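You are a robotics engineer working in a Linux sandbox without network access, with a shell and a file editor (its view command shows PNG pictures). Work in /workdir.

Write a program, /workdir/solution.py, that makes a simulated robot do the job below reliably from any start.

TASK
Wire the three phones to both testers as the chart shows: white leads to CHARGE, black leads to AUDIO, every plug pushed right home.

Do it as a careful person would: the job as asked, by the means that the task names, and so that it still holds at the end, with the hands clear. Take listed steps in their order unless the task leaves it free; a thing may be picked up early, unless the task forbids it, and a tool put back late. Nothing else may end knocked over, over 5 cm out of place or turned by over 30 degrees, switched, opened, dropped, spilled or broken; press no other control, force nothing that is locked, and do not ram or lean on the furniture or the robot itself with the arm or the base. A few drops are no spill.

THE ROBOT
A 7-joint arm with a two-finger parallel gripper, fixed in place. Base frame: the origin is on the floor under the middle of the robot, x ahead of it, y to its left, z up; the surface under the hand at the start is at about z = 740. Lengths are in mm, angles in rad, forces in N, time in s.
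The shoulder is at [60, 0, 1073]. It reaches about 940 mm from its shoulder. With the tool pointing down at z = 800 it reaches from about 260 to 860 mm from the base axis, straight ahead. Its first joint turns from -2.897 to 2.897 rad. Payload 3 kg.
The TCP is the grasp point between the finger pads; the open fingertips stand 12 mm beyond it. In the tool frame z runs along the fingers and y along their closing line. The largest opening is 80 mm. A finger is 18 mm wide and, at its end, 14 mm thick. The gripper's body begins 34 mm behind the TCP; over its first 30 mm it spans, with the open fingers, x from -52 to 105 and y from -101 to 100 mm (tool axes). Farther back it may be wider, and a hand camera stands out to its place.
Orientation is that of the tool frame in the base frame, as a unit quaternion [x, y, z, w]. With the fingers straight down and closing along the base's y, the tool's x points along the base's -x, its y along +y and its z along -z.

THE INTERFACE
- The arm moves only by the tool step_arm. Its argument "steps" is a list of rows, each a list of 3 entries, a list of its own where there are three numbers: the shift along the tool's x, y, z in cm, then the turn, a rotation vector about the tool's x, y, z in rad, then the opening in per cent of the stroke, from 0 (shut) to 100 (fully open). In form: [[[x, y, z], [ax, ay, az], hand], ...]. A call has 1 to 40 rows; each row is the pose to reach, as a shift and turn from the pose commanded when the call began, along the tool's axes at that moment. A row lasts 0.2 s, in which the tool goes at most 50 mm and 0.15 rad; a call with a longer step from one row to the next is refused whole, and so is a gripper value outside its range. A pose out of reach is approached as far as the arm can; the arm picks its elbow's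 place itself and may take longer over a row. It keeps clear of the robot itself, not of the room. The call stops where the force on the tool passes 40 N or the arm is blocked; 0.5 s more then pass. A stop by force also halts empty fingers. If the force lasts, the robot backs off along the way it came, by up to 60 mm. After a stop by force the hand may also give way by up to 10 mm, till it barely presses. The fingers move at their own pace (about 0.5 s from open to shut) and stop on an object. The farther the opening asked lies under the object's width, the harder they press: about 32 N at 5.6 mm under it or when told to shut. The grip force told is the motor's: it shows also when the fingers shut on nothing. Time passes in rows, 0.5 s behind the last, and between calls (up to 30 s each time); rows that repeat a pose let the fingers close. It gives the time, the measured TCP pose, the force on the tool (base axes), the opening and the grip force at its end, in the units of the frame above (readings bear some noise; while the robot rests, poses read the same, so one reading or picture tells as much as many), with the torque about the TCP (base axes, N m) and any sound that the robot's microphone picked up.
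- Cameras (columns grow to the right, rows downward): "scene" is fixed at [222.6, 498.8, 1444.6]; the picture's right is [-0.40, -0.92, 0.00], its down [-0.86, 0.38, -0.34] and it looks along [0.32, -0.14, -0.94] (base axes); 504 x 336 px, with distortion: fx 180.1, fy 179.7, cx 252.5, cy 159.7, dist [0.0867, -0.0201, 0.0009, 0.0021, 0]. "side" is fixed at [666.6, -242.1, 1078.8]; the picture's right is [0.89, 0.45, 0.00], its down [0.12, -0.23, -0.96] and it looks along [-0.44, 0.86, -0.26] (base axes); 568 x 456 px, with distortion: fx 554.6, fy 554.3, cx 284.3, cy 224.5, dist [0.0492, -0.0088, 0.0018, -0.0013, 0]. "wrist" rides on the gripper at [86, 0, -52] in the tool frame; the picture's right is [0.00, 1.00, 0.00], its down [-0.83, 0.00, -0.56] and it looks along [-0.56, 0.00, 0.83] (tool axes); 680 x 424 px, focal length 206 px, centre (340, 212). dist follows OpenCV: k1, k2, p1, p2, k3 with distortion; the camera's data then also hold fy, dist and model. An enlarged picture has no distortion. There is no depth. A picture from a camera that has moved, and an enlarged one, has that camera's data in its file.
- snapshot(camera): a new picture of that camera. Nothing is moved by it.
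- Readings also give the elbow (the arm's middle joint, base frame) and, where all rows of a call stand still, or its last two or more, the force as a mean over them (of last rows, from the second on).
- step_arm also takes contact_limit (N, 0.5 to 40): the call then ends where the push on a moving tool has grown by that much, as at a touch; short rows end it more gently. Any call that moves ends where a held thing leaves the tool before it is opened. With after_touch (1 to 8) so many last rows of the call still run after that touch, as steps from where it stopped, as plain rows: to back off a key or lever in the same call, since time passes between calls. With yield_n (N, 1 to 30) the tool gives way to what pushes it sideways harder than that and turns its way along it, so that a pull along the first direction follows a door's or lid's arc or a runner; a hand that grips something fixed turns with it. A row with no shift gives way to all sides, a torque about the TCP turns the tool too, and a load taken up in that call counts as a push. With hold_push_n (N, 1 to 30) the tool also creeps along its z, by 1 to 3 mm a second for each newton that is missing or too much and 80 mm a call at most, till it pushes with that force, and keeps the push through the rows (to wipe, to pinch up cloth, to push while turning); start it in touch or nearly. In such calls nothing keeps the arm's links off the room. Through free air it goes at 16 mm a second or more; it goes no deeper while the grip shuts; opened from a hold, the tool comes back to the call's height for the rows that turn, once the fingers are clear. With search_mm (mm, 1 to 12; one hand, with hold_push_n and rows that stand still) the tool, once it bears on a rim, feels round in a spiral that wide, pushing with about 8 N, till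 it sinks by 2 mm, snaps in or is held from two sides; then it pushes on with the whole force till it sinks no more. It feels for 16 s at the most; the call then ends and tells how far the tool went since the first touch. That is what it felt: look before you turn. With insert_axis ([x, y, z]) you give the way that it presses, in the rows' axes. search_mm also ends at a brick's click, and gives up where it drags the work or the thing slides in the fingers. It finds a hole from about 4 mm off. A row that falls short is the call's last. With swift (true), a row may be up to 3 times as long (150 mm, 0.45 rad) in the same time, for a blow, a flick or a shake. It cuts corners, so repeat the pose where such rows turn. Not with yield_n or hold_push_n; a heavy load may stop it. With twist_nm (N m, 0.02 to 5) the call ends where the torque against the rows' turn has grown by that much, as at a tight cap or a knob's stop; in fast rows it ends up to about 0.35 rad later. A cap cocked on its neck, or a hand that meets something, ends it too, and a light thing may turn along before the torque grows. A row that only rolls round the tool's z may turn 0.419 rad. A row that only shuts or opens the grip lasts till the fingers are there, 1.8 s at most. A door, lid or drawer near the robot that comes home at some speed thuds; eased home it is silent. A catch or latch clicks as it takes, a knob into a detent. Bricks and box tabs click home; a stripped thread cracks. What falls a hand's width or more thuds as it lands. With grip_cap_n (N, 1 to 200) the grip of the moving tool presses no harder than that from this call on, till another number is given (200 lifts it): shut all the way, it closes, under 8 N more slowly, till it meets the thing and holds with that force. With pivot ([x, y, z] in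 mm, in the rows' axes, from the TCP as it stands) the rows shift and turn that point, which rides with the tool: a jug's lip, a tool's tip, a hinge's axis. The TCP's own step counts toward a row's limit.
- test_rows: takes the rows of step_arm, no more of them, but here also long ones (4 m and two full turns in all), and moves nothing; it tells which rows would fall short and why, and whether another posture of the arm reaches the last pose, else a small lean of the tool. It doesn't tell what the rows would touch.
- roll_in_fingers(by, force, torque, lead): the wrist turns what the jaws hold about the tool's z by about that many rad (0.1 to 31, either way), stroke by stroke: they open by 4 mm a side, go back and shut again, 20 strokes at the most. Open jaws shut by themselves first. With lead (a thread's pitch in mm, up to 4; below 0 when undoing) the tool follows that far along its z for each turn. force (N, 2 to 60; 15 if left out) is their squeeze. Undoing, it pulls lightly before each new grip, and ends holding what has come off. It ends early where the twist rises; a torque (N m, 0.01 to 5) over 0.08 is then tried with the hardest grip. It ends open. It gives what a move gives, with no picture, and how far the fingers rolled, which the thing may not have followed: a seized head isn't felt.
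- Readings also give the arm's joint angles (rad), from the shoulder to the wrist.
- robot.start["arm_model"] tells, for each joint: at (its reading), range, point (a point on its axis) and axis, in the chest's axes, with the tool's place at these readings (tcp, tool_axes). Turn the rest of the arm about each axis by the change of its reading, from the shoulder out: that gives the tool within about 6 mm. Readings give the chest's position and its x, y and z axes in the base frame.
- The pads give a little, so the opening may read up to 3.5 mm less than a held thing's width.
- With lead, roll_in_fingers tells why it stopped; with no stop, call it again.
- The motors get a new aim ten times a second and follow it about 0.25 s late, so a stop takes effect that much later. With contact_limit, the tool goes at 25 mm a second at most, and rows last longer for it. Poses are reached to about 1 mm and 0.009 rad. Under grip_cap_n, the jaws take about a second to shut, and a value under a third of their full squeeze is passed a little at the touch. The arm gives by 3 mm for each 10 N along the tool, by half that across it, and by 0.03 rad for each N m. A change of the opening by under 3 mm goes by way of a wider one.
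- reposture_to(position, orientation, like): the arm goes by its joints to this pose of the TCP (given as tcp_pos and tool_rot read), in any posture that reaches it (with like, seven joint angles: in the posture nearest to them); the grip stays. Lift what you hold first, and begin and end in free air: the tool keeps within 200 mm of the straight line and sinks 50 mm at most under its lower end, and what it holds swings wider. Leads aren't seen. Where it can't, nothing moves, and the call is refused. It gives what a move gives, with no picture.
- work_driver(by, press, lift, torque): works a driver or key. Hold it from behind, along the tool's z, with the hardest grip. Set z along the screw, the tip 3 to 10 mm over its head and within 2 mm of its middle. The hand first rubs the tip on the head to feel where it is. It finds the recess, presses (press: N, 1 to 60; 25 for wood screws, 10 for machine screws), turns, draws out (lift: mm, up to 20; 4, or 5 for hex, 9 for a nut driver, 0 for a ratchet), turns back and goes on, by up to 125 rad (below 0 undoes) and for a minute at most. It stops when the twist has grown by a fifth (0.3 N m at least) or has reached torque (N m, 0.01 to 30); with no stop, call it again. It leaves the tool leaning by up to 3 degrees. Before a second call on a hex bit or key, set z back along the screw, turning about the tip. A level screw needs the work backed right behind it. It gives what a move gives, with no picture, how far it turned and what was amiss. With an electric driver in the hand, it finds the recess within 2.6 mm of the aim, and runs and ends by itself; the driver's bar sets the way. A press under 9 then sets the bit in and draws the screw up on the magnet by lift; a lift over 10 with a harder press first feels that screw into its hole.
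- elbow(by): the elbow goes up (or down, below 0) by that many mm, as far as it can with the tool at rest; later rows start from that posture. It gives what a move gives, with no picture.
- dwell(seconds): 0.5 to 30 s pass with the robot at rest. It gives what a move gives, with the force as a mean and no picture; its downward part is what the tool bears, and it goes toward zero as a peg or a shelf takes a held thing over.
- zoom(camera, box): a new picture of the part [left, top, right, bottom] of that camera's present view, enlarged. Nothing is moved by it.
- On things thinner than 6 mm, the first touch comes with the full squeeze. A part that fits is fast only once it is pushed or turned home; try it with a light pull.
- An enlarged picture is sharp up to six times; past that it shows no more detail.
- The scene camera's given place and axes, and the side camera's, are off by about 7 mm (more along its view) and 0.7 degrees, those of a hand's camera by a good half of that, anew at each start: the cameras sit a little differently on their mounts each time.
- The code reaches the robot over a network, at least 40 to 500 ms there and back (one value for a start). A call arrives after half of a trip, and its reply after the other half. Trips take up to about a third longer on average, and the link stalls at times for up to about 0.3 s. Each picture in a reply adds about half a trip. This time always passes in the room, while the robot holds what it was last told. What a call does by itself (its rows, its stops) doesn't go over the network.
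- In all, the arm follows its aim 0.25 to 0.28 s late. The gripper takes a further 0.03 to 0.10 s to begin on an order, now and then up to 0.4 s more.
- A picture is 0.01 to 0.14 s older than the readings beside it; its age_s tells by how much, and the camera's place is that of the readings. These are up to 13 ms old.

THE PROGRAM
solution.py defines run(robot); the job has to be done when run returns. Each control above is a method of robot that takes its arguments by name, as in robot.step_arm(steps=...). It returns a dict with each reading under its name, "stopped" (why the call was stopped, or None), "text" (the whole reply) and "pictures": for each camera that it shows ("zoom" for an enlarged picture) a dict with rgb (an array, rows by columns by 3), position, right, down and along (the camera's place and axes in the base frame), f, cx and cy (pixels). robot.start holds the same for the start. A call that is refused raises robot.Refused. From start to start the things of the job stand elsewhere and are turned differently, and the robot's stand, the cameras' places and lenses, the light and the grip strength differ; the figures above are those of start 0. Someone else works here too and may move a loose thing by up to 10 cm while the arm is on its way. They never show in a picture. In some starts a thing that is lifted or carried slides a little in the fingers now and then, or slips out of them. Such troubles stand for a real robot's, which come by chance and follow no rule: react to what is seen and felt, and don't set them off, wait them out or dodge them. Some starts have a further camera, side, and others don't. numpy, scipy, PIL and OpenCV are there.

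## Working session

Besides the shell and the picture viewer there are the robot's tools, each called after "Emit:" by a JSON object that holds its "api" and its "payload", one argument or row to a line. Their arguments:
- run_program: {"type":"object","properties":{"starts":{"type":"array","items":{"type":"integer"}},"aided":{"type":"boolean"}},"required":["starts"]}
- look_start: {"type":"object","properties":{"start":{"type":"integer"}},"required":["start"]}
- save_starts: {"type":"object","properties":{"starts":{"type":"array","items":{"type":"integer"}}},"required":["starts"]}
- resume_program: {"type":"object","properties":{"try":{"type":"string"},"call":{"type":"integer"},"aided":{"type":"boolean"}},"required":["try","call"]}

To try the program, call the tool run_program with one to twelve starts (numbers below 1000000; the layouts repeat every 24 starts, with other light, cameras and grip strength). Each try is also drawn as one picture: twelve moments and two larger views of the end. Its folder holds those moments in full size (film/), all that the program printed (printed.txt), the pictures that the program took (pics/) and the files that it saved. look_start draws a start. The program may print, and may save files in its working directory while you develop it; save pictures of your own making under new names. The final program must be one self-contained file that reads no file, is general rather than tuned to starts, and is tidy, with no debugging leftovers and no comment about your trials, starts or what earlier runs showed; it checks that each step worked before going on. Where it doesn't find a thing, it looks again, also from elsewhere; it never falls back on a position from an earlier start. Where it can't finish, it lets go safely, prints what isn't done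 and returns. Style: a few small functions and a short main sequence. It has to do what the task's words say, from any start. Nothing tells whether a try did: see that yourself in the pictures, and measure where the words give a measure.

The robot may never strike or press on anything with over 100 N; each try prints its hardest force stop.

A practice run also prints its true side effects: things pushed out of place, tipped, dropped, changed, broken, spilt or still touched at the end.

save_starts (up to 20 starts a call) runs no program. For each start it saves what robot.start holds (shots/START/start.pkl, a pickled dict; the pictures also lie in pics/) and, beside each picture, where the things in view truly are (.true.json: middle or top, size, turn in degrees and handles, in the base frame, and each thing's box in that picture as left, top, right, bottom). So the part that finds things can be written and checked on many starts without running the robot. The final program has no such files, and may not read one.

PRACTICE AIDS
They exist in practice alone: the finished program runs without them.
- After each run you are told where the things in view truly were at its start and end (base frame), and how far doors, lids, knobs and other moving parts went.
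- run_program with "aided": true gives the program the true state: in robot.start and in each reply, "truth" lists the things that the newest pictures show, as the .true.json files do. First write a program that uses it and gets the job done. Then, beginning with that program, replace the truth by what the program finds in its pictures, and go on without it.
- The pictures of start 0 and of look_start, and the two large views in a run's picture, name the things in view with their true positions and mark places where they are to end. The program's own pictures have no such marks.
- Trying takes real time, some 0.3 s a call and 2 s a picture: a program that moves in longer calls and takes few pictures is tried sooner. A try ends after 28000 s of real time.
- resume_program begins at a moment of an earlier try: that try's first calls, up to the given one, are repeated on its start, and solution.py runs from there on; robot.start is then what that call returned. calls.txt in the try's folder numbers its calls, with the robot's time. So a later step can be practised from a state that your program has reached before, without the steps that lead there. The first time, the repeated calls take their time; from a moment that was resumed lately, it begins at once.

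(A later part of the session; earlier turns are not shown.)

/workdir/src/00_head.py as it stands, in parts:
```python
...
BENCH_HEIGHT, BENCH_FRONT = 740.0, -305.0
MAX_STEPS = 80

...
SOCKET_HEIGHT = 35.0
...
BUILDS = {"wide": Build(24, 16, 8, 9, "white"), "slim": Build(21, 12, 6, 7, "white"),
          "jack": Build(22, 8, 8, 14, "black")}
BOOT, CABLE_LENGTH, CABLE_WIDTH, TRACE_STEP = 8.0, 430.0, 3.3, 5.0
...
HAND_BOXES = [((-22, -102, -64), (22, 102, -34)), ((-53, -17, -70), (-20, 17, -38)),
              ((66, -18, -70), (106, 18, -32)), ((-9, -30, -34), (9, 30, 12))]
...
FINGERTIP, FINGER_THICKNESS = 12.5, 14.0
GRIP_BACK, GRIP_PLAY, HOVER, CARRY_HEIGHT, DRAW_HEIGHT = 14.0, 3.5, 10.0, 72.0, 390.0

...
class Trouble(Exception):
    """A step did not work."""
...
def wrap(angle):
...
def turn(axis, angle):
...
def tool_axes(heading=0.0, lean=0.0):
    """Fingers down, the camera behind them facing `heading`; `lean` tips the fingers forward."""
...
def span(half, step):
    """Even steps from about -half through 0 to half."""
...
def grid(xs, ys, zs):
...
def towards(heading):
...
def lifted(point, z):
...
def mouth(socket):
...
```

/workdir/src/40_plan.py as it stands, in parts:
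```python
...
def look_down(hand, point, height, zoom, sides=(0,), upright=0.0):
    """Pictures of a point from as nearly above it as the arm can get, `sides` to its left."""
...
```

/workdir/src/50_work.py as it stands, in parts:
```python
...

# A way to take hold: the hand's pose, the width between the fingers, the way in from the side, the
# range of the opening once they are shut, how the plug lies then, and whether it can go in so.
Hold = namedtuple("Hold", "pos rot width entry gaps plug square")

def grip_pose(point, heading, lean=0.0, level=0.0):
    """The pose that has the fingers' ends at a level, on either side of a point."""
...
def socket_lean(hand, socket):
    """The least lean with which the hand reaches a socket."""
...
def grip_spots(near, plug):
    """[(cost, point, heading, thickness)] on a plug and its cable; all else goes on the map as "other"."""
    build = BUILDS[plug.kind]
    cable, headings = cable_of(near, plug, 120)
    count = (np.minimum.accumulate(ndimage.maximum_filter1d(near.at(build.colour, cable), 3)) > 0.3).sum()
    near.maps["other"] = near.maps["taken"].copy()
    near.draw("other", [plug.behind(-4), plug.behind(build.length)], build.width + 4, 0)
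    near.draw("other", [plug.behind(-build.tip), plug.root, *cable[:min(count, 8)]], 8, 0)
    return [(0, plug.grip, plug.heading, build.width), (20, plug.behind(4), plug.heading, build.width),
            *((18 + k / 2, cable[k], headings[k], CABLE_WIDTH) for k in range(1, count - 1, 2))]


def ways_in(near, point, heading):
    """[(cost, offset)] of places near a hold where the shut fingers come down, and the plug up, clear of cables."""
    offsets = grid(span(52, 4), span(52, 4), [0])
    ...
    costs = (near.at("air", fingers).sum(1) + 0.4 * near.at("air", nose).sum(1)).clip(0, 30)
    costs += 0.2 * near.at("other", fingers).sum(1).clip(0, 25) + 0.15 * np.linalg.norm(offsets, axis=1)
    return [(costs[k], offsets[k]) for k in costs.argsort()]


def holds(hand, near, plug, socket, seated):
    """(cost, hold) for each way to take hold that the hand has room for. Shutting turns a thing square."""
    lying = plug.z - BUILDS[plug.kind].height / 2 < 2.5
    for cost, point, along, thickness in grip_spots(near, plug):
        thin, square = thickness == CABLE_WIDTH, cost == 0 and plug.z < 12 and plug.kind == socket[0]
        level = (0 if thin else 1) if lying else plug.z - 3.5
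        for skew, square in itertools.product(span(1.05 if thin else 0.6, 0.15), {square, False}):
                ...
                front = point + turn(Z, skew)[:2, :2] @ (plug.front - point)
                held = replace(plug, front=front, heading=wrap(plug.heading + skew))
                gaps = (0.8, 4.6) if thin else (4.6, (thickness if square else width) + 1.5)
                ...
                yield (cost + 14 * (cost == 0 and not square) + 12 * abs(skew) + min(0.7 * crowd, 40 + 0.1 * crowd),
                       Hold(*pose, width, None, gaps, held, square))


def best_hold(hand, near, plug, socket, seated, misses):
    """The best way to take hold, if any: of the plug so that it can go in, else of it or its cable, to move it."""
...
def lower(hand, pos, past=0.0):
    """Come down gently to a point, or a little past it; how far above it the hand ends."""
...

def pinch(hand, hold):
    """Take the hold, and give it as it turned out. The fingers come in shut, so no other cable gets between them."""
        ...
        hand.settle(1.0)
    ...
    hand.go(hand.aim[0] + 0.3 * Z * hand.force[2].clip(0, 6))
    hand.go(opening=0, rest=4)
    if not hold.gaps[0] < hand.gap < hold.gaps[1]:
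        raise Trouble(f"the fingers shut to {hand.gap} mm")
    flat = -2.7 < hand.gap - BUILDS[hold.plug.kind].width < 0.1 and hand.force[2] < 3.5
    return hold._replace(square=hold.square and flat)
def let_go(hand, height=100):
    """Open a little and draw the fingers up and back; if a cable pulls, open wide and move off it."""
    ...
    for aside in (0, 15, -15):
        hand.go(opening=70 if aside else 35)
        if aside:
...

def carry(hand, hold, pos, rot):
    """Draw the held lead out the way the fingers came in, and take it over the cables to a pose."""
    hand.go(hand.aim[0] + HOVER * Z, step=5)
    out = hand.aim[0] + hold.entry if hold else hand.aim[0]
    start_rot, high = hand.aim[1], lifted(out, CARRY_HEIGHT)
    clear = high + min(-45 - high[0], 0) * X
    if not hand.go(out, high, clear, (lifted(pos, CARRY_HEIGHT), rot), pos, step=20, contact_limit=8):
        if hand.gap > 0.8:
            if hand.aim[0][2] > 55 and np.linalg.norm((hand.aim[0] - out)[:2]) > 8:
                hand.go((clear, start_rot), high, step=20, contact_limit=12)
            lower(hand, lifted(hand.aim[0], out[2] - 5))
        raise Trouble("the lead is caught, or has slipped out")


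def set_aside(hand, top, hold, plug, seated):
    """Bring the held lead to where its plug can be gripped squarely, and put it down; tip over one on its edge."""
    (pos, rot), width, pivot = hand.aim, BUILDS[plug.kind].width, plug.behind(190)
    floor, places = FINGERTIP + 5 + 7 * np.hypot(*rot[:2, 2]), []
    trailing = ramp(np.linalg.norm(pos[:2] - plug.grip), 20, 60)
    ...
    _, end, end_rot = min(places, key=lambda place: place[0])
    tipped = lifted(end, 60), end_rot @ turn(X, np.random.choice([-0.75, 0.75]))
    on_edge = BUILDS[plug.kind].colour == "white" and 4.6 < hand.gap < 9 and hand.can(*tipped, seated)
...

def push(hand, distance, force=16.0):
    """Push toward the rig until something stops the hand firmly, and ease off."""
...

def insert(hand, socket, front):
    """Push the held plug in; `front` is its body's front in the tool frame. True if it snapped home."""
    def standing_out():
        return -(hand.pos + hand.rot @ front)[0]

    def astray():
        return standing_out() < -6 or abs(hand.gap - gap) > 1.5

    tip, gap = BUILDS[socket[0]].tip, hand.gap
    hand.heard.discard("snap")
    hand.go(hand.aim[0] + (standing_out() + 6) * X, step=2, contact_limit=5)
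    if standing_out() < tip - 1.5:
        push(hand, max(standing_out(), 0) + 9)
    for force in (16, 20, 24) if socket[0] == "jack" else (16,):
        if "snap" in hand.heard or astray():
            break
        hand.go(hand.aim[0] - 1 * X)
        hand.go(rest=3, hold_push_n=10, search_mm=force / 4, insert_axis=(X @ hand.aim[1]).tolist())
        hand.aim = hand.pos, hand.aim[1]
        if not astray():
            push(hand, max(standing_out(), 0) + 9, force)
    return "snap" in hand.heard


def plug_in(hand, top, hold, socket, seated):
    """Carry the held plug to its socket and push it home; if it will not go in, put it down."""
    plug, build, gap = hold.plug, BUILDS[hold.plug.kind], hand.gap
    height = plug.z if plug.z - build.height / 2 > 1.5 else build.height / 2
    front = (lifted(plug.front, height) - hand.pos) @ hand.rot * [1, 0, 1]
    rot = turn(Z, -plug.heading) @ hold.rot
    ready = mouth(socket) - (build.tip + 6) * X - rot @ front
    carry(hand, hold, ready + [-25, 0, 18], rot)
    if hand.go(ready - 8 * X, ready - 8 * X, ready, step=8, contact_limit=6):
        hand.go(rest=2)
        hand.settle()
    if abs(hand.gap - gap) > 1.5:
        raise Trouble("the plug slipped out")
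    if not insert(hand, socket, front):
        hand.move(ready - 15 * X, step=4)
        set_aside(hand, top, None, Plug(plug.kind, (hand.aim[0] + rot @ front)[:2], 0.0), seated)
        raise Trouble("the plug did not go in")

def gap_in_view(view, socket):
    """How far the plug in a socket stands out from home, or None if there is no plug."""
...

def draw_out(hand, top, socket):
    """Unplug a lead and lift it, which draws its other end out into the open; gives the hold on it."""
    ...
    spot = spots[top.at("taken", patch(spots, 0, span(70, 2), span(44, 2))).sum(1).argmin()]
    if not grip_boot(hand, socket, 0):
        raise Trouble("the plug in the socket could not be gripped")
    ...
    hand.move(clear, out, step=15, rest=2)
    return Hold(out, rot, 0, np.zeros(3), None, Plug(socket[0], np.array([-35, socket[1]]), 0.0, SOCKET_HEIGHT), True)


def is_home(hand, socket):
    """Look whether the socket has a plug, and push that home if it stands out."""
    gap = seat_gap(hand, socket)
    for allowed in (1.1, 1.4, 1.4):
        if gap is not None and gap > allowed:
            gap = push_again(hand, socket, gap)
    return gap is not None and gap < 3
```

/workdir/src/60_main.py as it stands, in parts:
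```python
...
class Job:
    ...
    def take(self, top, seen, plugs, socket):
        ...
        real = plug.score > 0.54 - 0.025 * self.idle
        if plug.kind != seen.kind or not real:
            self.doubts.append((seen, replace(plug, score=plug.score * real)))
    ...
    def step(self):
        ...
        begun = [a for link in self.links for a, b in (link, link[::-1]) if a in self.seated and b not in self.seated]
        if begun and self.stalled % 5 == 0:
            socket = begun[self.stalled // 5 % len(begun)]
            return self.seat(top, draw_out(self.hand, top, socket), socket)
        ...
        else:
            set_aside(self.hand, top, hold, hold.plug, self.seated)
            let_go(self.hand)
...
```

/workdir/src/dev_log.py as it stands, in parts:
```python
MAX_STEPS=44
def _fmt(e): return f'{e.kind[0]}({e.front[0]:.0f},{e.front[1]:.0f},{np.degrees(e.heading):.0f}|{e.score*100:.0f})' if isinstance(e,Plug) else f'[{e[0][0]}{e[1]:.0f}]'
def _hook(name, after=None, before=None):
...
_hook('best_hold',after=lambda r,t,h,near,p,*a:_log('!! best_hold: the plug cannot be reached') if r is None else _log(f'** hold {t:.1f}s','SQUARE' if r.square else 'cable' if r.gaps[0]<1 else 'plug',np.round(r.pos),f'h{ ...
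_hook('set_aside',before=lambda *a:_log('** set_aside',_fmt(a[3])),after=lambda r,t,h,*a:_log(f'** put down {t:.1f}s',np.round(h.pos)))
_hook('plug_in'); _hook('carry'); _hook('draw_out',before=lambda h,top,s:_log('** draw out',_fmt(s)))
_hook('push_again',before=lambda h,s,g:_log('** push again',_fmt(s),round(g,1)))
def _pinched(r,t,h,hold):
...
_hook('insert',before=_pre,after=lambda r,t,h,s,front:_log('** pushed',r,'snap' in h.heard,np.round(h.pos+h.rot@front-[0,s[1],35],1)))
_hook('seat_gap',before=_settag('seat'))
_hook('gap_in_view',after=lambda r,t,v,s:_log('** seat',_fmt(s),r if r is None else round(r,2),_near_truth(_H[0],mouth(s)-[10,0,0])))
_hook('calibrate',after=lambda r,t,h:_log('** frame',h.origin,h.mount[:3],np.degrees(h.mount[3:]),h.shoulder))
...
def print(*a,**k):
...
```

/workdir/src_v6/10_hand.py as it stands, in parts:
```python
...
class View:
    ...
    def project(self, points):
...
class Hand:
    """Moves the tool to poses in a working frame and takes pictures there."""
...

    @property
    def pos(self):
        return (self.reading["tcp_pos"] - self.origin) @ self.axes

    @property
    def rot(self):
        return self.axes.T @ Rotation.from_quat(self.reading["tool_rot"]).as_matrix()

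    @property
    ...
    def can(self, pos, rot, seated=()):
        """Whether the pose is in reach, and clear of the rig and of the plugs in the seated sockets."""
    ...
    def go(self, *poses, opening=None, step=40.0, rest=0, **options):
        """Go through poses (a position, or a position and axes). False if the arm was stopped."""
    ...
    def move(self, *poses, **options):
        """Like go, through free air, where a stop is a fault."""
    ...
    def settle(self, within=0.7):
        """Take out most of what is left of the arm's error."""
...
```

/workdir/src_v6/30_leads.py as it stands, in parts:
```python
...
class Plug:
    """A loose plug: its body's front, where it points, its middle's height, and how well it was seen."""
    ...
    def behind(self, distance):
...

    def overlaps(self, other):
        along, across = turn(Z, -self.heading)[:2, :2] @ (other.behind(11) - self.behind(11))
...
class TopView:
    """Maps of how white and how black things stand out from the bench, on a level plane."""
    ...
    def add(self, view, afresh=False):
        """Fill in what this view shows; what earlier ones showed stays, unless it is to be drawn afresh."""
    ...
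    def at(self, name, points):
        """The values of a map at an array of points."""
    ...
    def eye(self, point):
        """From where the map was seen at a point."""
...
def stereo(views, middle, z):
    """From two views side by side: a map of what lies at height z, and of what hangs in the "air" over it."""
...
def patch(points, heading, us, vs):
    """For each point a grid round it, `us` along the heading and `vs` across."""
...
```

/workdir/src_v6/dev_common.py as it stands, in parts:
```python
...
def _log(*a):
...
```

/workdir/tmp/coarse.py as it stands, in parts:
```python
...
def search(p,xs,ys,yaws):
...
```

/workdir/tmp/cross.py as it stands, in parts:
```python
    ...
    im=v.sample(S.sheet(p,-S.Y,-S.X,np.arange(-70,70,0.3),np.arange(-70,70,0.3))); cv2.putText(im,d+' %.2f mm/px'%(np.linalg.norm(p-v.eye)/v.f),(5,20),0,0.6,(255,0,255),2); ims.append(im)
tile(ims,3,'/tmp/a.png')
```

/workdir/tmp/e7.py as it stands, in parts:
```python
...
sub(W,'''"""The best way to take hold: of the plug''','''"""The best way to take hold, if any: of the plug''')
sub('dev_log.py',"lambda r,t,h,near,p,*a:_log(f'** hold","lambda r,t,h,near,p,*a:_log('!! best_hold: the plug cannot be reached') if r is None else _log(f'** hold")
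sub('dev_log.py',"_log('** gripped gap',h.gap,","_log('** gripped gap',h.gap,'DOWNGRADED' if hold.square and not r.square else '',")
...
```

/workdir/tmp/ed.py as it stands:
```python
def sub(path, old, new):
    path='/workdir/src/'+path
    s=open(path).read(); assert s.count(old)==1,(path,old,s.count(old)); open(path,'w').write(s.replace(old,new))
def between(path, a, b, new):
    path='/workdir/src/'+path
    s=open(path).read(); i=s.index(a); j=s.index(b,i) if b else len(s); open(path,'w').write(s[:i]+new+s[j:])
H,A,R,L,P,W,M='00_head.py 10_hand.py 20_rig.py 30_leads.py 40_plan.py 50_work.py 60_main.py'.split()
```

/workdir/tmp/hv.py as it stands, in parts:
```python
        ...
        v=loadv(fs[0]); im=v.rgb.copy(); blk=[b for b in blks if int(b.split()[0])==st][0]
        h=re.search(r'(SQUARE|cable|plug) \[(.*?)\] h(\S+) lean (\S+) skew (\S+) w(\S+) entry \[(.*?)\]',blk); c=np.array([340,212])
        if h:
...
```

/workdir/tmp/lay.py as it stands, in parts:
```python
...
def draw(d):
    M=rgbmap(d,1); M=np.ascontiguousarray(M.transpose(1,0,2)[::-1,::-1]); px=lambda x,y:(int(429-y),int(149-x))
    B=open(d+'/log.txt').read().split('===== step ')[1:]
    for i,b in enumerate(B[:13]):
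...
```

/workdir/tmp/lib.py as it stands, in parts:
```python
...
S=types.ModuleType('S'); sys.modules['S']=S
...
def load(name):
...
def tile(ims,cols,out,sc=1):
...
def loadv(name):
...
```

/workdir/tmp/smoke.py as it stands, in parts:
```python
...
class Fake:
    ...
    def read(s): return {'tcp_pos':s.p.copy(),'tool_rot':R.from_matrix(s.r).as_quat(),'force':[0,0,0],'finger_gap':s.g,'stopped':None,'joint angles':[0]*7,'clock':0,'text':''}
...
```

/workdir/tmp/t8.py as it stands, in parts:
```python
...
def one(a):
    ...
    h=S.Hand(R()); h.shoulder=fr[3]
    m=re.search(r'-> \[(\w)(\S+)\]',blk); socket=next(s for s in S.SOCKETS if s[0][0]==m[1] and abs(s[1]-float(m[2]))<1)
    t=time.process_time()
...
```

```bash
cd /workdir; cp -r src src_v7; cd tmp; cat > e8.py <<'E'
from ed import *
sub(H,'MAX_STEPS = 80','MAX_STEPS = 90')
sub(H,'GRIP_BACK, GRIP_PLAY,','SOFT_GRIP, FULL_GRIP = 6.0, 200.0\nGRIP_BACK, GRIP_PLAY,')
sub(L,'''    def overlaps(self, other):''','''    @property
    def rise(self):
        """How far it clearly lies above the bench. Its shadow makes a black plug seem higher than a white one."""
        build = BUILDS[self.kind]
        seen = self.z - build.height / 2 - (1.5 if build.colour == "black" else -0.5)
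        return seen if seen > 1.6 else 0.0

    def overlaps(self, other):''')
sub(W,'''    return [(0, plug.grip, plug.heading, build.width), (20, plug.behind(4), plug.heading, build.width),
            *((18 + k / 2, cable[k], headings[k], CABLE_WIDTH) for k in range(1, count - 1, 2))]''',
'''    left = towards(headings + np.pi / 2)
    mingled = np.cumsum(np.max([near.at(build.colour, cable + side * left) for side in (-4, 4)], axis=0) > 0.5)
    return [(0, plug.grip, plug.heading, build.width), (20, plug.behind(4), plug.heading, build.width),
            *((18 + k / 2 + 6 * max(mingled[k] - 2, 0), cable[k], headings[k], CABLE_WIDTH) for k in range(1, count - 1, 2))]''')
sub(W,'+ 0.15 * np.linalg.norm(offsets, axis=1)','+ 0.4 * np.linalg.norm(offsets, axis=1)')
sub(W,'''    lying = plug.z - BUILDS[plug.kind].height / 2 < 2.5
''','')
sub(W,'level = (0 if thin else 1) if lying else plug.z - 3.5','level = max(plug.rise - 1, 0 if thin else 1)')
sub(W,'''def pinch(hand, hold):''','''def shut(hand):
    """Shut the fingers slowly, and grip firmly unless something is wedged under them."""
    clear = hand.go(opening=0, rest=5, grip_cap_n=SOFT_GRIP) and hand.force[2] < 7
    return clear and hand.go(rest=2, grip_cap_n=FULL_GRIP)


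def pinch(hand, hold):''')
sub(W,'''    hand.go(opening=0, rest=4)
    if not hold.gaps[0] < hand.gap < hold.gaps[1]:''','''    if not (shut(hand) and hold.gaps[0] < hand.gap < hold.gaps[1]):''')
sub(W,'flat = -2.7 < hand.gap','flat = -2.05 < hand.gap')
sub(W,'hand.go(opening=70 if aside else 35)','hand.go(opening=70 if aside else 35, grip_cap_n=FULL_GRIP)')
between(W,'def carry(','def set_aside(','''def carry(hand, hold, pos, rot):
    """Draw the held lead out the way the fingers came in, and take it to a pose, nose up so that it does not kink."""
    hand.go(hand.aim[0] + HOVER * Z, step=5)
    out, start_rot = hand.aim[0] + hold.entry, hand.aim[1]
    high, above = lifted(out, CARRY_HEIGHT), lifted(pos, CARRY_HEIGHT)
    left = lifted(towards(hold.along + np.pi / 2), 0) @ start_rot
    nose_up = turn(left, np.hypot(*start_rot[:2, 2]) - 0.4)
    way = [(p, r @ nose_up if hand.can(p, r @ nose_up) else r)
           for p, r in ((high, start_rot), (high + min(-45 - high[0], 0) * X, start_rot), (above, rot))]
    if not hand.go(out, *way, (pos, rot), step=20, contact_limit=8):
        if hand.gap > 0.8:
            if hand.aim[0][2] > 55 and np.linalg.norm((hand.aim[0] - out)[:2]) > 8:
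                hand.go(way[1], (high, start_rot), step=20, contact_limit=12)
            lower(hand, lifted(hand.aim[0], out[2] - 5))
        raise Trouble("the lead is caught, or has slipped out")


''')
sub(W,'''# A way to take hold: the hand's pose, the width between the fingers, the way in from the side, the
# range of the opening once they are shut, how the plug lies then, and whether it can go in so.
Hold = namedtuple("Hold", "pos rot width entry gaps plug square")''','''# A way to take hold: the hand's pose, the width between the fingers, the way in from the side, the range of
# the opening once they are shut, the lead's heading between them, how the plug lies, and whether it can go in so.
Hold = namedtuple("Hold", "pos rot width entry gaps along plug square")


def hold_as_it_is(hand, kind, front):
    """The hold on a plug that is in the fingers and points at the rig."""
    return Hold(*hand.aim, 0, np.zeros(3), None, 0.0, Plug(kind, front[:2], 0.0, front[2]), True)''')
sub(W,'Hold(*pose, width, None, gaps, held, square)','Hold(*pose, width, None, gaps, along + skew, held, square)')
sub(W,'def set_aside(hand, top, hold, plug, seated):','def set_aside(hand, top, hold, seated):')
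sub(W,'''    (pos, rot), width, pivot = hand.aim, BUILDS[plug.kind].width, plug.behind(190)
''','''    (pos, rot), plug = hand.aim, hold.plug
    width, pivot = BUILDS[plug.kind].width, plug.behind(190)
''')
between(W,'    tipped = lifted(end, 60)','def push(','''    rolls = np.random.permutation([-0.85, 0.85]) if BUILDS[plug.kind].colour == "white" and 4.6 < hand.gap < 9 else []
    tipped = [pose for pose in ((lifted(end, 66), end_rot @ turn(X, roll)) for roll in rolls) if hand.can(*pose, seated)]
    carry(hand, hold, tipped[0][0] if tipped else end + 8 * Z, end_rot)
    if tipped:
        hand.go(tipped[0], rest=2, contact_limit=8)
    else:
        lower(hand, end)


''')
between(W,'def insert(','def gap_in_view(','''def insert(hand, socket, front):
    """Push the held plug in; `front` is its body's front in the tool frame. True if it snapped home."""
    def error():
        return hand.pos + hand.rot @ front - mouth(socket)

    def astray():
        return error()[0] > 6 or abs(hand.gap - gap) > 1.5

    tip, gap = BUILDS[socket[0]].tip, hand.gap
    hand.heard.discard("snap")
    hand.go(hand.aim[0] + (6 - error()[0]) * X, step=2, contact_limit=5)
    if error()[0] > 1.5 - tip:
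        push(hand, 9 - min(error()[0], 0))
    for force in (16, 20, 24) if socket[0] == "jack" else (16,):
        if "snap" in hand.heard or astray():
            break
        hand.go(hand.aim[0] - 1 * X)
        hand.go(rest=3, hold_push_n=10, search_mm=force / 4, insert_axis=(X @ hand.aim[1]).tolist())
        hand.aim = hand.pos, hand.aim[1]
        if not astray():
            push(hand, 9 - min(error()[0], 0), force)
    jammed = -0.5 * tip < error()[0] < 0.5 and abs(error()[1]) < 2 and abs(error()[2]) < 6
    if jammed and "snap" not in hand.heard and not astray():
        hand.go(opening=gap + 3.5, rest=2)
        hand.go(hand.aim[0] - error()[2] * Z, rest=2)
        if shut(hand):
            push(hand, 9 - min(error()[0], 0), 20)
    return "snap" in hand.heard


def plug_in(hand, top, hold, socket, seated):
    """Carry the held plug to its socket and push it home, or else put it down. A raised plug dips its nose."""
    plug, build, gap = hold.plug, BUILDS[hold.plug.kind], hand.gap
    middle = (lifted(plug.behind(build.length / 2), build.height / 2 + plug.rise) - hand.pos) @ hand.rot * [1, 0, 1]
    most = 0.45 - np.hypot(*hold.rot[:2, 2])
    likely = min(0.055 * plug.rise, most)
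    for attempt, dip in enumerate((likely, likely + 0.2 if likely + 0.15 < most else likely - 0.2)):
        rot = turn(Y, -dip) @ turn(Z, -plug.heading) @ hold.rot
        front = middle + build.length / 2 * X @ rot
        ready = mouth(socket) - (build.tip + 6) * X - rot @ front
        if attempt == 0:
            carry(hand, hold, ready + [-25, 0, 18], rot)
        if hand.go((ready - 8 * X, rot), ready - 8 * X, ready, step=8, contact_limit=6):
            hand.go(rest=2)
            hand.settle()
        if abs(hand.gap - gap) > 2.5:
            raise Trouble("the plug slipped out")
        if insert(hand, socket, front):
            return
        hand.move(hand.aim[0] + (ready[0] - 8 - hand.aim[0][0]) * X, step=4)
    set_aside(hand, top, hold_as_it_is(hand, plug.kind, hand.aim[0] + rot @ front), seated)
    raise Trouble("the plug did not go in")


''')
between(W,'def gap_in_view(','def draw_out(','''def fit_in_view(view, socket):
    """How far the plug in a socket stands out from home and how far it is askew, or None if there is no plug."""
    def strip(skew, shift, xs, ys):
        return top.at(build.colour, patch((0, socket[1] + shift), skew, xs, ys)).reshape(len(ys), -1)

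    def contrast(pose):
        return sum(strip(*pose, xs, [0.8 - half, half - 0.8]).sum() - strip(*pose, xs, [-0.8 - half, half + 0.8]).sum()
                   for xs, half in ((np.arange(-build.length, -9), build.width / 2), (-build.length - np.arange(4, 10), 2.3)))

    build = BUILDS[socket[0]]
    top = TopView((-100, socket[1] - 50), (0, socket[1] + 50), 0.25, SOCKET_HEIGHT).add(view)
    skew, shift = max(itertools.product(span(0.3, 0.02), span(1.5, 0.5)), key=lambda pose: contrast(pose) - 2 * abs(pose[0]))
    xs = np.arange(-build.length - 22, -12, 0.25)
    xs = xs[top.at("seen", np.c_[xs, 0 * xs + socket[1]]) == 1]
    widths = 0.25 * strip(skew, shift, xs, span(build.width / 2 + 1, 0.25)).sum(0)
    slope = (-build.length - view.eye[0]) / (view.eye[2] - SOCKET_HEIGHT)
    rear = 0.5 - build.length - (0 if socket[0] == "jack" else 0.35 * build.height * slope)
    gaps = np.arange(-1.5, build.tip + 1, 0.1)
    models = np.interp(xs + gaps[:, None] - rear, [-BOOT - 0.3, -BOOT + 0.3, -0.4, 0.4], [CABLE_WIDTH, 4.4, 5.4, build.width])
    scales = (np.median(widths / models, axis=1, keepdims=True)).clip(0.85, 1.05)
    gap = gaps[((scales * models - widths) ** 2).clip(0, build.width ** 2 / 4).sum(1).argmin()]
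    body, boot = widths[xs > rear - gap], widths[abs(xs - rear + gap + 5) < 3]
    return Fit(gap, skew) if len(body) and np.median(body) > 0.7 * build.width and np.median(boot) > 2 else None


def fit_of(hand, socket):
    """The fit of a socket's plug, or None; one that does not seem nearly home is viewed from the sides too."""
    fits = []
    for side in (0, 40, -40):
        fit = fit_in_view(look_down(hand, mouth(socket) - 30 * X, 200, 4.5, (side,))[0], socket)
        fits += [fit] if fit else []
        if fit and fit.gap < 2.5:
            break
    return min(fits, default=None)


def grip_boot(hand, socket, fit):
    """Grip the plug in a socket by its boot, and set it straight; True if the fingers have it."""
    lean = socket_lean(hand, socket)
    back = fit.gap + BUILDS[socket[0]].length + 11 + 8 * lean
    pos, rot = grip_pose((-back, socket[1]), 0, lean, SOCKET_HEIGHT - 4.5)
    aside = -back * fit.skew * Y
    hand.move((pos + aside + 60 * Z, rot), pos + aside + 12 * Z, opening=14, rest=2)
    hand.settle()
    if lower(hand, pos + aside) > 3 or not shut(hand) or hand.gap < 0.8:
        return False
    hand.go(pos - 0.2 * aside, pos, step=2, contact_limit=12)
    return True


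def push_again(hand, socket, fit):
    """Push home a plug that stands out of its socket; gives its fit then, or None if no plug is in it."""
    there = grip_boot(hand, socket, fit)
    if there:
        push(hand, fit.gap + 9, 20)
    let_go(hand)
    return fit_of(hand, socket) if there or fit.gap < 2.5 else None


''')
sub(W,'''Hold = namedtuple("Hold", "pos rot width entry gaps along plug square")
''','''Hold = namedtuple("Hold", "pos rot width entry gaps along plug square")
Fit = namedtuple("Fit", "gap skew")
''')
sub(W,'if not grip_boot(hand, socket, 0):','if not grip_boot(hand, socket, Fit(0, 0)):')
sub(W,'''    return Hold(out, rot, 0, np.zeros(3), None, Plug(socket[0], np.array([-35, socket[1]]), 0.0, SOCKET_HEIGHT), True)''','''    return hold_as_it_is(hand, socket[0], mouth(socket) - 35 * X)''')
between(W,'def is_home(',None,'''def is_home(hand, socket):
    """Look whether the socket has a plug, and push that home if it stands out or askew."""
    fit = fit_of(hand, socket)
    for gap, skew in ((1.1, 0.09), (1.4, 0.11), (1.4, 0.11)):
        if fit and (fit.gap > gap or abs(fit.skew) > skew):
            fit = push_again(hand, socket, fit)
    return fit is not None and fit.gap < 2.5


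''')
sub(M,'if plug.kind != seen.kind or not real:','if not real or plug.kind != seen.kind and plug.score > 0.88:')
sub(M,'set_aside(self.hand, top, hold, hold.plug, self.seated)','set_aside(self.hand, top, hold, self.seated)')
sub(M,'''        if begun and self.stalled % 5 == 0:
            socket = begun[self.stalled // 5 % len(begun)]''','''        if begun and self.stalled % 8 == 0:
            socket = begun[self.stalled // 8 % len(begun)]''')
E
python e8.py; sed -n '/^def plug_in/,/^def fit_in/p' ../src/50_work.py | head -5; cat seat.py | head -30; cat lib.py | head -40
```

```text
def plug_in(hand, top, hold, socket, seated):
    """Carry the held plug to its socket and push it home, or else put it down. A raised plug dips its nose."""
    plug, build, gap = hold.plug, BUILDS[hold.plug.kind], hand.gap
    middle = (lifted(plug.behind(build.length / 2), build.height / 2 + plug.rise) - hand.pos) @ hand.rot * [1, 0, 1]
    most = 0.45 - np.hypot(*hold.rot[:2, 2])
import sys; sys.path.insert(0,'/workdir/tmp')
from cases import *
import re
def seat_cases(pat):
    out=[]
    for d in sorted(glob.glob('/workdir/runs/'+pat)):
        files=sorted(glob.glob(d+'/v*_seat.pkl'),key=lambda f:int(f.split('_')[-2]))
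        logs=re.findall(r'\*\* seat \[(\w)(\S+)\] (\S+)(.*)',open(d+'/log.txt').read())
        if len(files)!=len(logs): print('mismatch',d,len(files),len(logs)); continue
        for f,l in zip(files,logs):
            m=re.search(r'front \[(.*?)\] z(\S+)',l[3])
            out.append((f,({'w':'wide','s':'slim','j':'jack'}[l[0]],float(l[1])),l[2],m and (np.array(m[1].split(),float),float(m[2]))))
    return out
if __name__=='__main__':
    ims=[]
    C=seat_cases('016_start*'); print(len(C), np.unique([round((-30-loadv(c[0]).eye[0])/170,1) for c in C],return_counts=True))
    for f,socket,got,t in [c for c in C if c[2]=='None'][::3][:10]:
        v=loadv(f); top=S.TopView((-100,socket[1]-50),(0,socket[1]+50),0.25,35).add(v)
        ims+= [rig(top.flatten(v)[0]),rig(np.uint8(255*np.dstack([top.maps['white'],top.maps['black'],1-top.maps['seen']])))]
    tile(ims,8,'/workdir/tmp/o.png',0.5)
import sys,pickle,glob,os,numpy as np,cv2,time
from PIL import Image
sys.path.insert(0,'/workdir')
import types
S=types.ModuleType('S'); sys.modules['S']=S
for f in sorted(glob.glob('/workdir/'+os.environ.get('SRC','src')+'/[0-9]*.py')): exec(compile(open(f).read(),f,'exec'),S.__dict__)
np.set_printoptions(precision=2, suppress=True, linewidth=170)
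def load(name):
    d=pickle.load(open(name+'.pkl','rb')); v=S.View.__new__(S.View)
    v.rgb=np.array(Image.open(name+'.png').convert('RGB')); v.picture=d['picture']; v.f=d['picture']['f']; v.centre=np.array([d['picture']['cx'],d['picture']['cy']]); v.eye=d['eye']; v.axes=d['axes']; v.extra=d
    return v
def gathered():
    out={}
    for d in sorted(glob.glob('/workdir/runs/01[123]_start*')):
        if os.path.exists(d+'/s_r4.pkl'): out[int(d.split('start')[1])]=d
    return dict(sorted(out.items()))
def up(im): return np.ascontiguousarray(im[::-1,::-1])
def tile(ims,cols,out,sc=1):
    ims=[cv2.resize(i,None,fx=sc,fy=sc,interpolation=cv2.INTER_AREA if sc<1 else cv2.INTER_CUBIC) for i in ims]
    h=max(i.shape[0] for i in ims); w=max(i.shape[1] for i in ims); rows=(len(ims)+cols-1)//cols
    M=np.zeros((rows*h,cols*w,3),np.uint8)
    for k,i in enumerate(ims): M[k//cols*h:k//cols*h+i.shape[0],k%cols*w:k%cols*w+i.shape[1]]=i if i.ndim==3 else i[...,None]
    Image.fromarray(M).save(out)
def loadv(name):
    d=pickle.load(open(name,'rb')); v=S.View.__new__(S.View)
    v.rgb=cv2.imdecode(d['rgb'],1); v.picture=d['picture']; v.f=d['picture']['f']; v.centre=np.array([d['picture']['cx'],d['picture']['cy']]); v.eye=d['eye']; v.axes=d['axes']; v.extra=d; v.name=name
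    return v
```

```bash
cd /workdir/tmp; cat > e9.py <<'E'
from ed import *
sub(W,'''# A way to take hold: the hand's pose, the width between the fingers, the way in from the side, the range of
# the opening once they are shut, the lead's heading between them, how the plug lies, and whether it can go in so.
Hold = namedtuple("Hold", "pos rot width entry gaps along plug square")''','''# A way to take hold: the hand's pose, the width between the fingers, the way in from the side, the
# range of the opening once they are shut, the lead's heading between them, how the plug lies then,
# how far its nose dips, and whether it can go in so.
Hold = namedtuple("Hold", "pos rot width entry gaps along plug dip square")''')
sub(W,'Plug(kind, front[:2], 0.0, front[2]), True)','Plug(kind, front[:2], 0.0, front[2]), 0.0, True)')
sub(W,'held = replace(plug, front=front, heading=wrap(plug.heading + skew))','held = Plug(plug.kind, front, wrap(plug.heading + skew), BUILDS[plug.kind].height / 2 + plug.rise)')
sub(W,'along + skew, held, square)','along + skew, held, 0.055 * plug.rise, square)')
sub(W,'''push it home, or else put it down. A raised plug dips its nose."""''','''push it home, if need be at another slant; else put it down."""''')
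sub(W,'lifted(plug.behind(build.length / 2), build.height / 2 + plug.rise)','lifted(plug.behind(build.length / 2), plug.z)')
sub(W,'likely = min(0.055 * plug.rise, most)','likely = min(hold.dip, most)')
sub(W,'''        if shut(hand):
            push''','''        if shut(hand) and not astray():
            push''')
sub(W,'hand.go(pos - 0.2 * aside, pos, step=2, contact_limit=12)','hand.go(hand.aim[0] - 1.2 * aside, hand.aim[0] - aside, step=2, contact_limit=12)')
sub('dev_log.py',"_hook('set_aside',before=lambda *a:_log('** set_aside',_fmt(a[3]))","_hook('set_aside',before=lambda *a:_log('** set_aside',_fmt(a[2].plug))")
sub('dev_log.py',"_log('** push again',_fmt(s),round(g,1))","_log('** push again',_fmt(s),np.round(g,2))")
sub('dev_log.py',"_hook('seat_gap',","_hook('fit_of',")
sub('dev_log.py',"_hook('gap_in_view',after=lambda r,t,v,s:_log('** seat',_fmt(s),r if r is None else round(r,2),","_hook('fit_in_view',after=lambda r,t,v,s:_log('** seat',_fmt(s),r if r is None else f'{r.gap:.2f} sk{np.degrees(r.skew):.0f}',")
sub('dev_log.py','MAX_STEPS=44','MAX_STEPS=48')
E
python e9.py; cat > fit1.py <<'E'
import sys; sys.path.insert(0,'/workdir/tmp')
from lib import *
import re
from multiprocessing import Pool
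def cs(pat):
    out=[]
    for d in sorted(glob.glob('/workdir/runs/'+pat)):
        files=sorted(glob.glob(d+'/v*_seat.pkl'),key=lambda f:int(f.split('_')[-2]))
        logs=re.findall(r'\*\* seat \[(\w)(\S+)\] (\S+)(.*)',open(d+'/log.txt').read())
        if len(files)!=len(logs): print('mismatch',d); continue
        for f,l in zip(files,logs):
            m=re.search(r'front \[(.*?)\] z(\S+) h(\S+)',l[3])
            out.append((f,({'w':'wide','s':'slim','j':'jack'}[l[0]],float(l[1])),np.nan if l[2]=='None' else float(l[2]),(float(m[3])+90)%180-90 if m and float(m[2])>30 else np.nan))
    return out
def one(c):
    r=S.fit_in_view(loadv(c[0]),c[1]); return (r.gap,np.degrees(r.skew)) if r else (np.nan,np.nan)
if __name__=='__main__':
    C=cs('02[123]_start*'); print(len(C)); t=time.time()
    with Pool(2) as p: R=np.array(p.map(one,C))
    print(time.time()-t)
    old=np.array([c[2] for c in C]); th=np.array([c[3] for c in C])
    print('None old/new',np.isnan(old).sum(),np.isnan(R[:,0]).sum(),'dgap',np.nanpercentile(R[:,0]-old,[0,1,5,50,95,99,100]),'dskew',np.nanpercentile(R[:,1]-th,[0,1,5,50,95,99,100]))
    for c,r in zip(C,R):
        if np.isnan(c[2])!=np.isnan(r[0]) or (r[0]<2.5 and (abs(r[1])>5 or abs(c[3])>5 or abs(r[0]-c[2])>0.8)): print(c[0][14:],c[1],c[2],c[3],'->',r.round(1))
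E
python fit1.py
```

```text
1632
238.30209684371948
None old/new 212 210 dgap [-6.2  -0.38 -0.1   0.    0.1   0.94 16.2 ] dskew [-76.    -3.44  -2.15   0.     2.29   2.44  70.  ]
021_start31/v17_0615_seat.pkl ('jack', 62.0) -0.3 66.0 -> [-0.3  0. ]
021_start38/v15_0505_seat.pkl ('wide', 198.0) 0.2 4.0 -> [0.4 5.7]
021_start43/v10_0473_seat.pkl ('wide', 230.0) 9.9 nan -> [nan nan]
021_start43/v10_0503_seat.pkl ('wide', 230.0) 9.9 nan -> [nan nan]
021_start46/v22_0757_seat.pkl ('slim', -83.0) 1.1 -8.0 -> [ 0.5 -6.9]
021_start46/v25_0898_seat.pkl ('slim', 3.0) nan -2.0 -> [-1.5 -2.3]
021_start46/v34_1273_seat.pkl ('slim', 89.0) 1.6 6.0 -> [1.2 5.7]
021_start46/v34_1307_seat.pkl ('jack', -230.0) 0.0 -70.0 -> [0. 0.]
021_start55/v15_0592_seat.pkl ('jack', 62.0) 0.5 76.0 -> [0.4 0. ]
022_start103/v16_0609_seat.pkl ('jack', -198.0) -0.2 -13.0 -> [-0.3  1.1]
022_start105/v16_0515_seat.pkl ('jack', -166.0) 0.2 7.0 -> [ 0.3 -1.1]
022_start106/v13_0443_seat.pkl ('wide', 230.0) 1.3 7.0 -> [1.3 6.9]
022_start110/v31_0963_seat.pkl ('wide', 198.0) 1.5 8.0 -> [1.  6.9]
022_start110/v31_0988_seat.pkl ('slim', -83.0) 1.3 -10.0 -> [ 1.1 -9.2]
022_start115/v15_0547_seat.pkl ('wide', 198.0) nan nan -> [  9.9 -17.2]
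022_start115/v18_0628_seat.pkl ('wide', 198.0) nan nan -> [  9.9 -17.2]
022_start115/v24_0789_seat.pkl ('wide', 198.0) nan nan -> [  9.9 -17.2]
022_start115/v28_0893_seat.pkl ('wide', 198.0) nan nan -> [  9.9 -17.2]
023_start127/v21_0673_seat.pkl ('jack', -166.0) 3.8 nan -> [ 1.5 -2.3]
023_start130/v13_0434_seat.pkl ('wide', 230.0) 1.9 9.0 -> [1.5 9.2]
023_start130/v13_0467_seat.pkl ('slim', 3.0) -1.3 -15.0 -> [  2.  -12.6]
023_start139/v06_0195_seat.pkl ('wide', 230.0) 9.8 nan -> [nan nan]
023_start142/v17_0578_seat.pkl ('wide', 198.0) 2.5 6.0 -> [2.  5.7]
```

```bash
cd /workdir/tmp; python - <<'E'
from ed import *
sub(W,'''    return Fit(gap, skew) if len(body) and np.median(body) > 0.7 * build.width and np.median(boot) > 2 else None''',
'''    found = gap < build.tip and len(body) and np.median(body) > 0.7 * build.width and np.median(boot) > 2
    return Fit(gap, skew) if found else None''')
E
cat cases.py; cat t14.py | head -40; cat smoke.py | head -60
```

```text
import sys; sys.path.insert(0,'/workdir/tmp')
from lib import *
from near import case, rig
OFF={'wide':11.5,'slim':11,'black':8}
def truth_near(T,p):
    if not T: return None
    n,c,hd,tilt=min(T,key=lambda t:np.linalg.norm(t[1][:2]-p))
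    if np.linalg.norm(c[:2]-p)>25: return None
    return ({'black':'jack'}.get(n,n),c[:2]+OFF[n]*S.towards(hd),hd,c[2],tilt)
def all_cases(pat='016_start*'):
    out=[]
    for d in sorted(glob.glob('/workdir/runs/'+pat)):
        for f in sorted(glob.glob(d+'/f*.pkl')):
            if not os.path.basename(f)[1:3].isdigit(): continue
            st=int(os.path.basename(f)[1:3]); c=case(d,st)
            if not c or len(c[1])!=2: continue
            plug,views,blk=c
            T=(views[0].extra['truth'] or [])+(views[1].extra['truth'] or [])
            out.append((f'{d.split("/")[-1]}:{st}',plug,views,truth_near(T,plug.behind(10))))
    return out
if __name__=='__main__':
    C=all_cases(); print(len(C),sum(c[3] is not None for c in C))
    ims=[]
    for name,plug,views,t in C:
        if t and t[0]=='wide' and len(ims)<48 and int(name.split(':')[1])%2==0:
            for v in views:
                a,l=np.r_[S.towards(t[2]),0],np.r_[S.towards(t[2]+np.pi/2),0]
                im=v.sample(S.sheet(np.r_[t[1],t[3]],-l,-a,np.arange(-17,17,0.25),np.arange(-15,40,0.25)))
                for u in (0,24): cv2.line(im,(0,60+u*4),(12,60+u*4),(255,0,0),1)
                for w in (-8,8): cv2.line(im,(68+w*4,200),(68+w*4,219),(255,0,0),1)
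                cv2.putText(im,name[9:],(2,10),0,0.35,(255,0,255),1); ims.append(im)
    tile(ims,12,'/workdir/tmp/o.png')
from surv import *
from multiprocessing import Pool
cv2.setNumThreads(1)
ramp=S.ramp
R=pickle.load(open('/tmp/surv.pkl','rb'))
dil=lambda m,n=3:cv2.dilate(np.float32(m),cv2.getStructuringElement(cv2.MORPH_ELLIPSE,(n,n)))
V={'old':lambda r,b:ramp(r/np.sqrt(b/r),0.54,0.3),
   'wide':lambda r,b:ramp(r/np.sqrt(b/r),0.6,0.36)*ramp(b/r,1.1,1.4),
   'soft':lambda r,b:ramp(r/np.sqrt(b/r),0.6,0.36)*ramp(b/r,0.98,1.2),
   'dil':lambda r,b:ramp(r/np.sqrt(b/r),0.6,0.36)*dil(ramp(b/r,1.05,1.3)),
   'half':lambda r,b:ramp(r/np.sqrt(b/r),0.58,0.34)*(0.5+0.5*ramp(b/r,1.05,1.3)),
   'pow':lambda r,b:ramp(r/(b/r),0.54,0.28),
   'pow2':lambda r,b:ramp(r/(b/r)**2,0.48,0.2),
   'pow3':lambda r,b:ramp(r/(b/r)**3,0.44,0.16),
}
def mktop(c,name):
    top=S.TopView((-400,-372),(150,430),1.0); r,b=np.float32(c['r']),np.float32(c['b'])
    top.maps['seen']=np.float32(c['seen']); top.maps['black']=np.float32(V[name](r,b)*c['seen']); top.maps['white']=np.float32(ramp(b,1.1,1.6)*ramp(b/r,1.1,1.35)*c['seen'])
    top.maps['eye']=c['eyes'][c['idx']].repeat(4,0).repeat(4,1)[:r.shape[0],:r.shape[1]]
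    return top.derive()
def one(a):
    c=R[a[0]]; top=mktop(c,a[1]); found=S.find_plugs(top,COL); out=[];used=[]
    for n,cc,hd in c['truth']:
        if (n=='black')!=(COL=='black'): continue
        f=cc[:2]+OFF[n]*S.towards(hd); m=[p for p in found if np.linalg.norm(p.front-f)<12 and abs(S.wrap(p.heading-hd))<0.4]
        used+=m; out.append((f"{c['name']}({f[0]:.0f},{f[1]:.0f})",max([p.score for p in m],default=0),True))
    return out+[(f"{c['name']}({p.front[0]:.0f},{p.front[1]:.0f})",p.score,False) for p in found if p not in used and p.front[1]>-240]
COL=os.environ.get('COL','black')
if __name__=='__main__':
  for name in sys.argv[1:]:
    with Pool(2) as p: O=sum(p.map(one,[(k,name) for k in range(len(R))]),[])
    T=[o for o in O if o[2]]; F=[o for o in O if not o[2]]
    print(name,len(T),'missed',sum(o[1]==0 for o in T),np.percentile([o[1] for o in T],[5,10,25,50]),'false',[int(sum(t<o[1]<0.72 for o in F)) for t in(0,.4,.5,.6)])
    print('   ',' '.join(f'{o[0]}|{o[1]*100:.0f}' for o in sorted(T,key=lambda o:o[1])[:12]))
import sys,os; sys.path.insert(0,'/workdir/tmp'); sys.path.insert(0,'/workdir')
import numpy as np,cv2,pickle,glob
from sv import mosaic
from scipy.spatial.transform import Rotation as R
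os.makedirs('/tmp/smoke',exist_ok=True); os.chdir('/tmp/smoke')
import solution as P
d='/workdir/runs/015_start20'; step=int(sys.argv[1])
M=mosaic(d,step,cell=0.5)[::-1,::-1].transpose(1,0,2).copy()
o,ax,mount,sh,seated=pickle.load(open(f'{d}/f{step:02d}.pkl','rb'))
class Fake:
    class Refused(Exception): pass
    def __init__(s):
        s.p=np.array([-130.,0,230]); s.r=P.tool_axes(); s.g=80; s.n=0
        s.start=s.read(); s.start['chest position']=sh; s.start['arm_model']={'point':[[0,0,0]]}
    def read(s): return {'tcp_pos':s.p.copy(),'tool_rot':R.from_matrix(s.r).as_quat(),'force':[0,0,0],'finger_gap':s.g,'stopped':None,'joint angles':[0]*7,'clock':0,'text':''}
    def step_arm(s,steps,**k):
        import json; json.dumps([steps,k]); assert len(steps)<=40
        a,b,c=steps[-1]; s.p=s.p+s.r@np.array(a)*10; s.r=s.r@R.from_rotvec(b).as_matrix(); s.g=c*0.8 if c or s.p[2]>70 and s.g>17 or s.g==0 else (s.g-8 if s.g>s.hold else s.g)
        if c: s.hold=s.g-1
        return s.read()
    hold=0
    def zoom(s,camera,box):
        eye=s.p+s.r@P.CAMERA_PLACE; A=s.r@P.CAMERA_AXES; z=680/(box[2]-box[0]); f=206*z; c=(np.array([340,212])-box[:2])*z
        u,v=np.meshgrid(np.arange(680),np.arange(424)); ray=np.stack([(u-c[0])/f,(v-c[1])/f,np.ones(u.shape)],-1)@A.T
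        pt=eye+ray*((4-eye[2])/ray[...,2:]); rgb=cv2.remap(M,np.float32((pt[...,:2]-[-380,-400])/0.5),None,1,borderMode=cv2.BORDER_REPLICATE)
        return {'text':'','pictures':{'zoom':dict(rgb=rgb,f=f,cx=c[0],cy=c[1],position=eye,right=A[:,0],down=A[:,1],along=A[:,2])}}
h=P.Hand(Fake()); links=[(('wide', 166.0), ('slim', 89.0)), (('wide', 230.0), ('slim', 3.0)), (('wide', 198.0), ('slim', -83.0)), (('jack', -198.0), ('jack', 62.0)), (('jack', -230.0), ('jack', -24.0)), (('jack', -166.0), ('jack', -110.0))]
j=P.Job(h,links); j.seated=set(seated); P.MAX_STEPS=int(sys.argv[2])
try: j.wire()
except P.Trouble as e: print(e)
P.push_again(h,('wide',166.),1.5)
```

```bash
cd /workdir/tmp; sed -i "s/P.push_again(h,('wide',166.),1.5)/P.push_again(h,('wide',166.),P.Fit(1.5,0.1))/" smoke.py; cat > rh.py <<'E'
# replay best_hold on saved hover views: rh.py run:step,step ...
import sys,re; sys.path.insert(0,'/workdir/tmp')
from lib import *
from S import *
from multiprocessing import Pool
def one(a):
    d,st=a; D='/workdir/runs/'+d
    fs=sorted(glob.glob(f'{D}/v{st:02d}_*hover.pkl')); blk=[b for b in open(D+'/log.txt').read().split('===== step ')[1:] if int(b.split()[0])==st][0]
    o,ax,mount,sh,seated=pickle.load(open(f'{D}/f{st:02d}.pkl','rb'))
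    hand=Hand.__new__(Hand); hand.shoulder=sh
    hand.outline=np.vstack([grid(*(np.linspace(a, b, 2 + int((b - a) / 20)) for a, b in zip(*box))) for box in HAND_BOXES])
    K={'w':'wide','s':'slim','j':'jack'}
    e=re.search(r'\*\* exact \S+ (\w)\((\S+),(\S+),(\S+)\|(\d+)\) \[(.*?)\] z (\S+)',blk); m=re.search(r'-> \[(\w)(\S+)\]',blk)
    plug=Plug(K[e[1]],np.array(e[6].split(),float),np.radians(float(e[4])),float(e[7]),int(e[5])/100); views=[loadv(f) for f in fs]
    near=stereo(views,plug.behind(45),plug.z); hold=best_hold(hand,near,plug,(K[m[1]],float(m[2])),seated,[])
    v=views[0]; im=v.rgb.copy()
    def draw(p,rot,w,e,cols):
        tip=p+12*rot[:,2]; w=w/2+3.5
        for o,lo,hi,col in ((0*e,w,w+14,cols[0]),(0*e,-w,-w-14,cols[0]),(e+10*Z,-14,14,cols[1])):
            if col: q=np.array([tip+o+x*rot[:,0]+y*rot[:,1] for x,y in ((-9,lo),(9,lo),(9,hi),(-9,hi))]); cv2.polylines(im,[np.int32(v.project(q))],True,col,1)
    h=re.search(r'(SQUARE|cable|plug) \[(.*?)\] h(\S+) lean (\S+) skew (\S+) w(\S+) entry \[(.*?)\]',blk)
    if h: draw(np.array(h[2].split(),float),tool_axes(np.radians(float(h[3])),float(h[4])),float(h[6]),np.r_[np.array(h[7].split(),float),0],[(0,0,255),None])
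    if hold: draw(hold.pos,hold.rot,hold.width,hold.entry,[(0,255,0),(255,0,0)])
    c=v.project(lifted(plug.behind(40),plug.z)); x,y=np.clip(c-[170,170],0,[340,84]).astype(int); im=im[y:y+340,x:x+340].copy()
    cv2.putText(im,f"{d[9:]}:{st} {'SQ' if hold and hold.square else ''}",(5,20),0,0.6,(255,0,255),2); return im
if __name__=='__main__':
    C=[(a.split(':')[0],int(s)) for a in sys.argv[1:] for s in a.split(':')[1].split(',')]
    with Pool(2) as p: tile(p.map(one,C),4,'/tmp/a.png',1.05)
E
python rh.py 022_start106:8,10 023_start130:6 023_start127:9,14,16,17,22,24,26 023_start139:5,10 022_start115:5,12 023_start132:12,14
```

```text
(no output)
```

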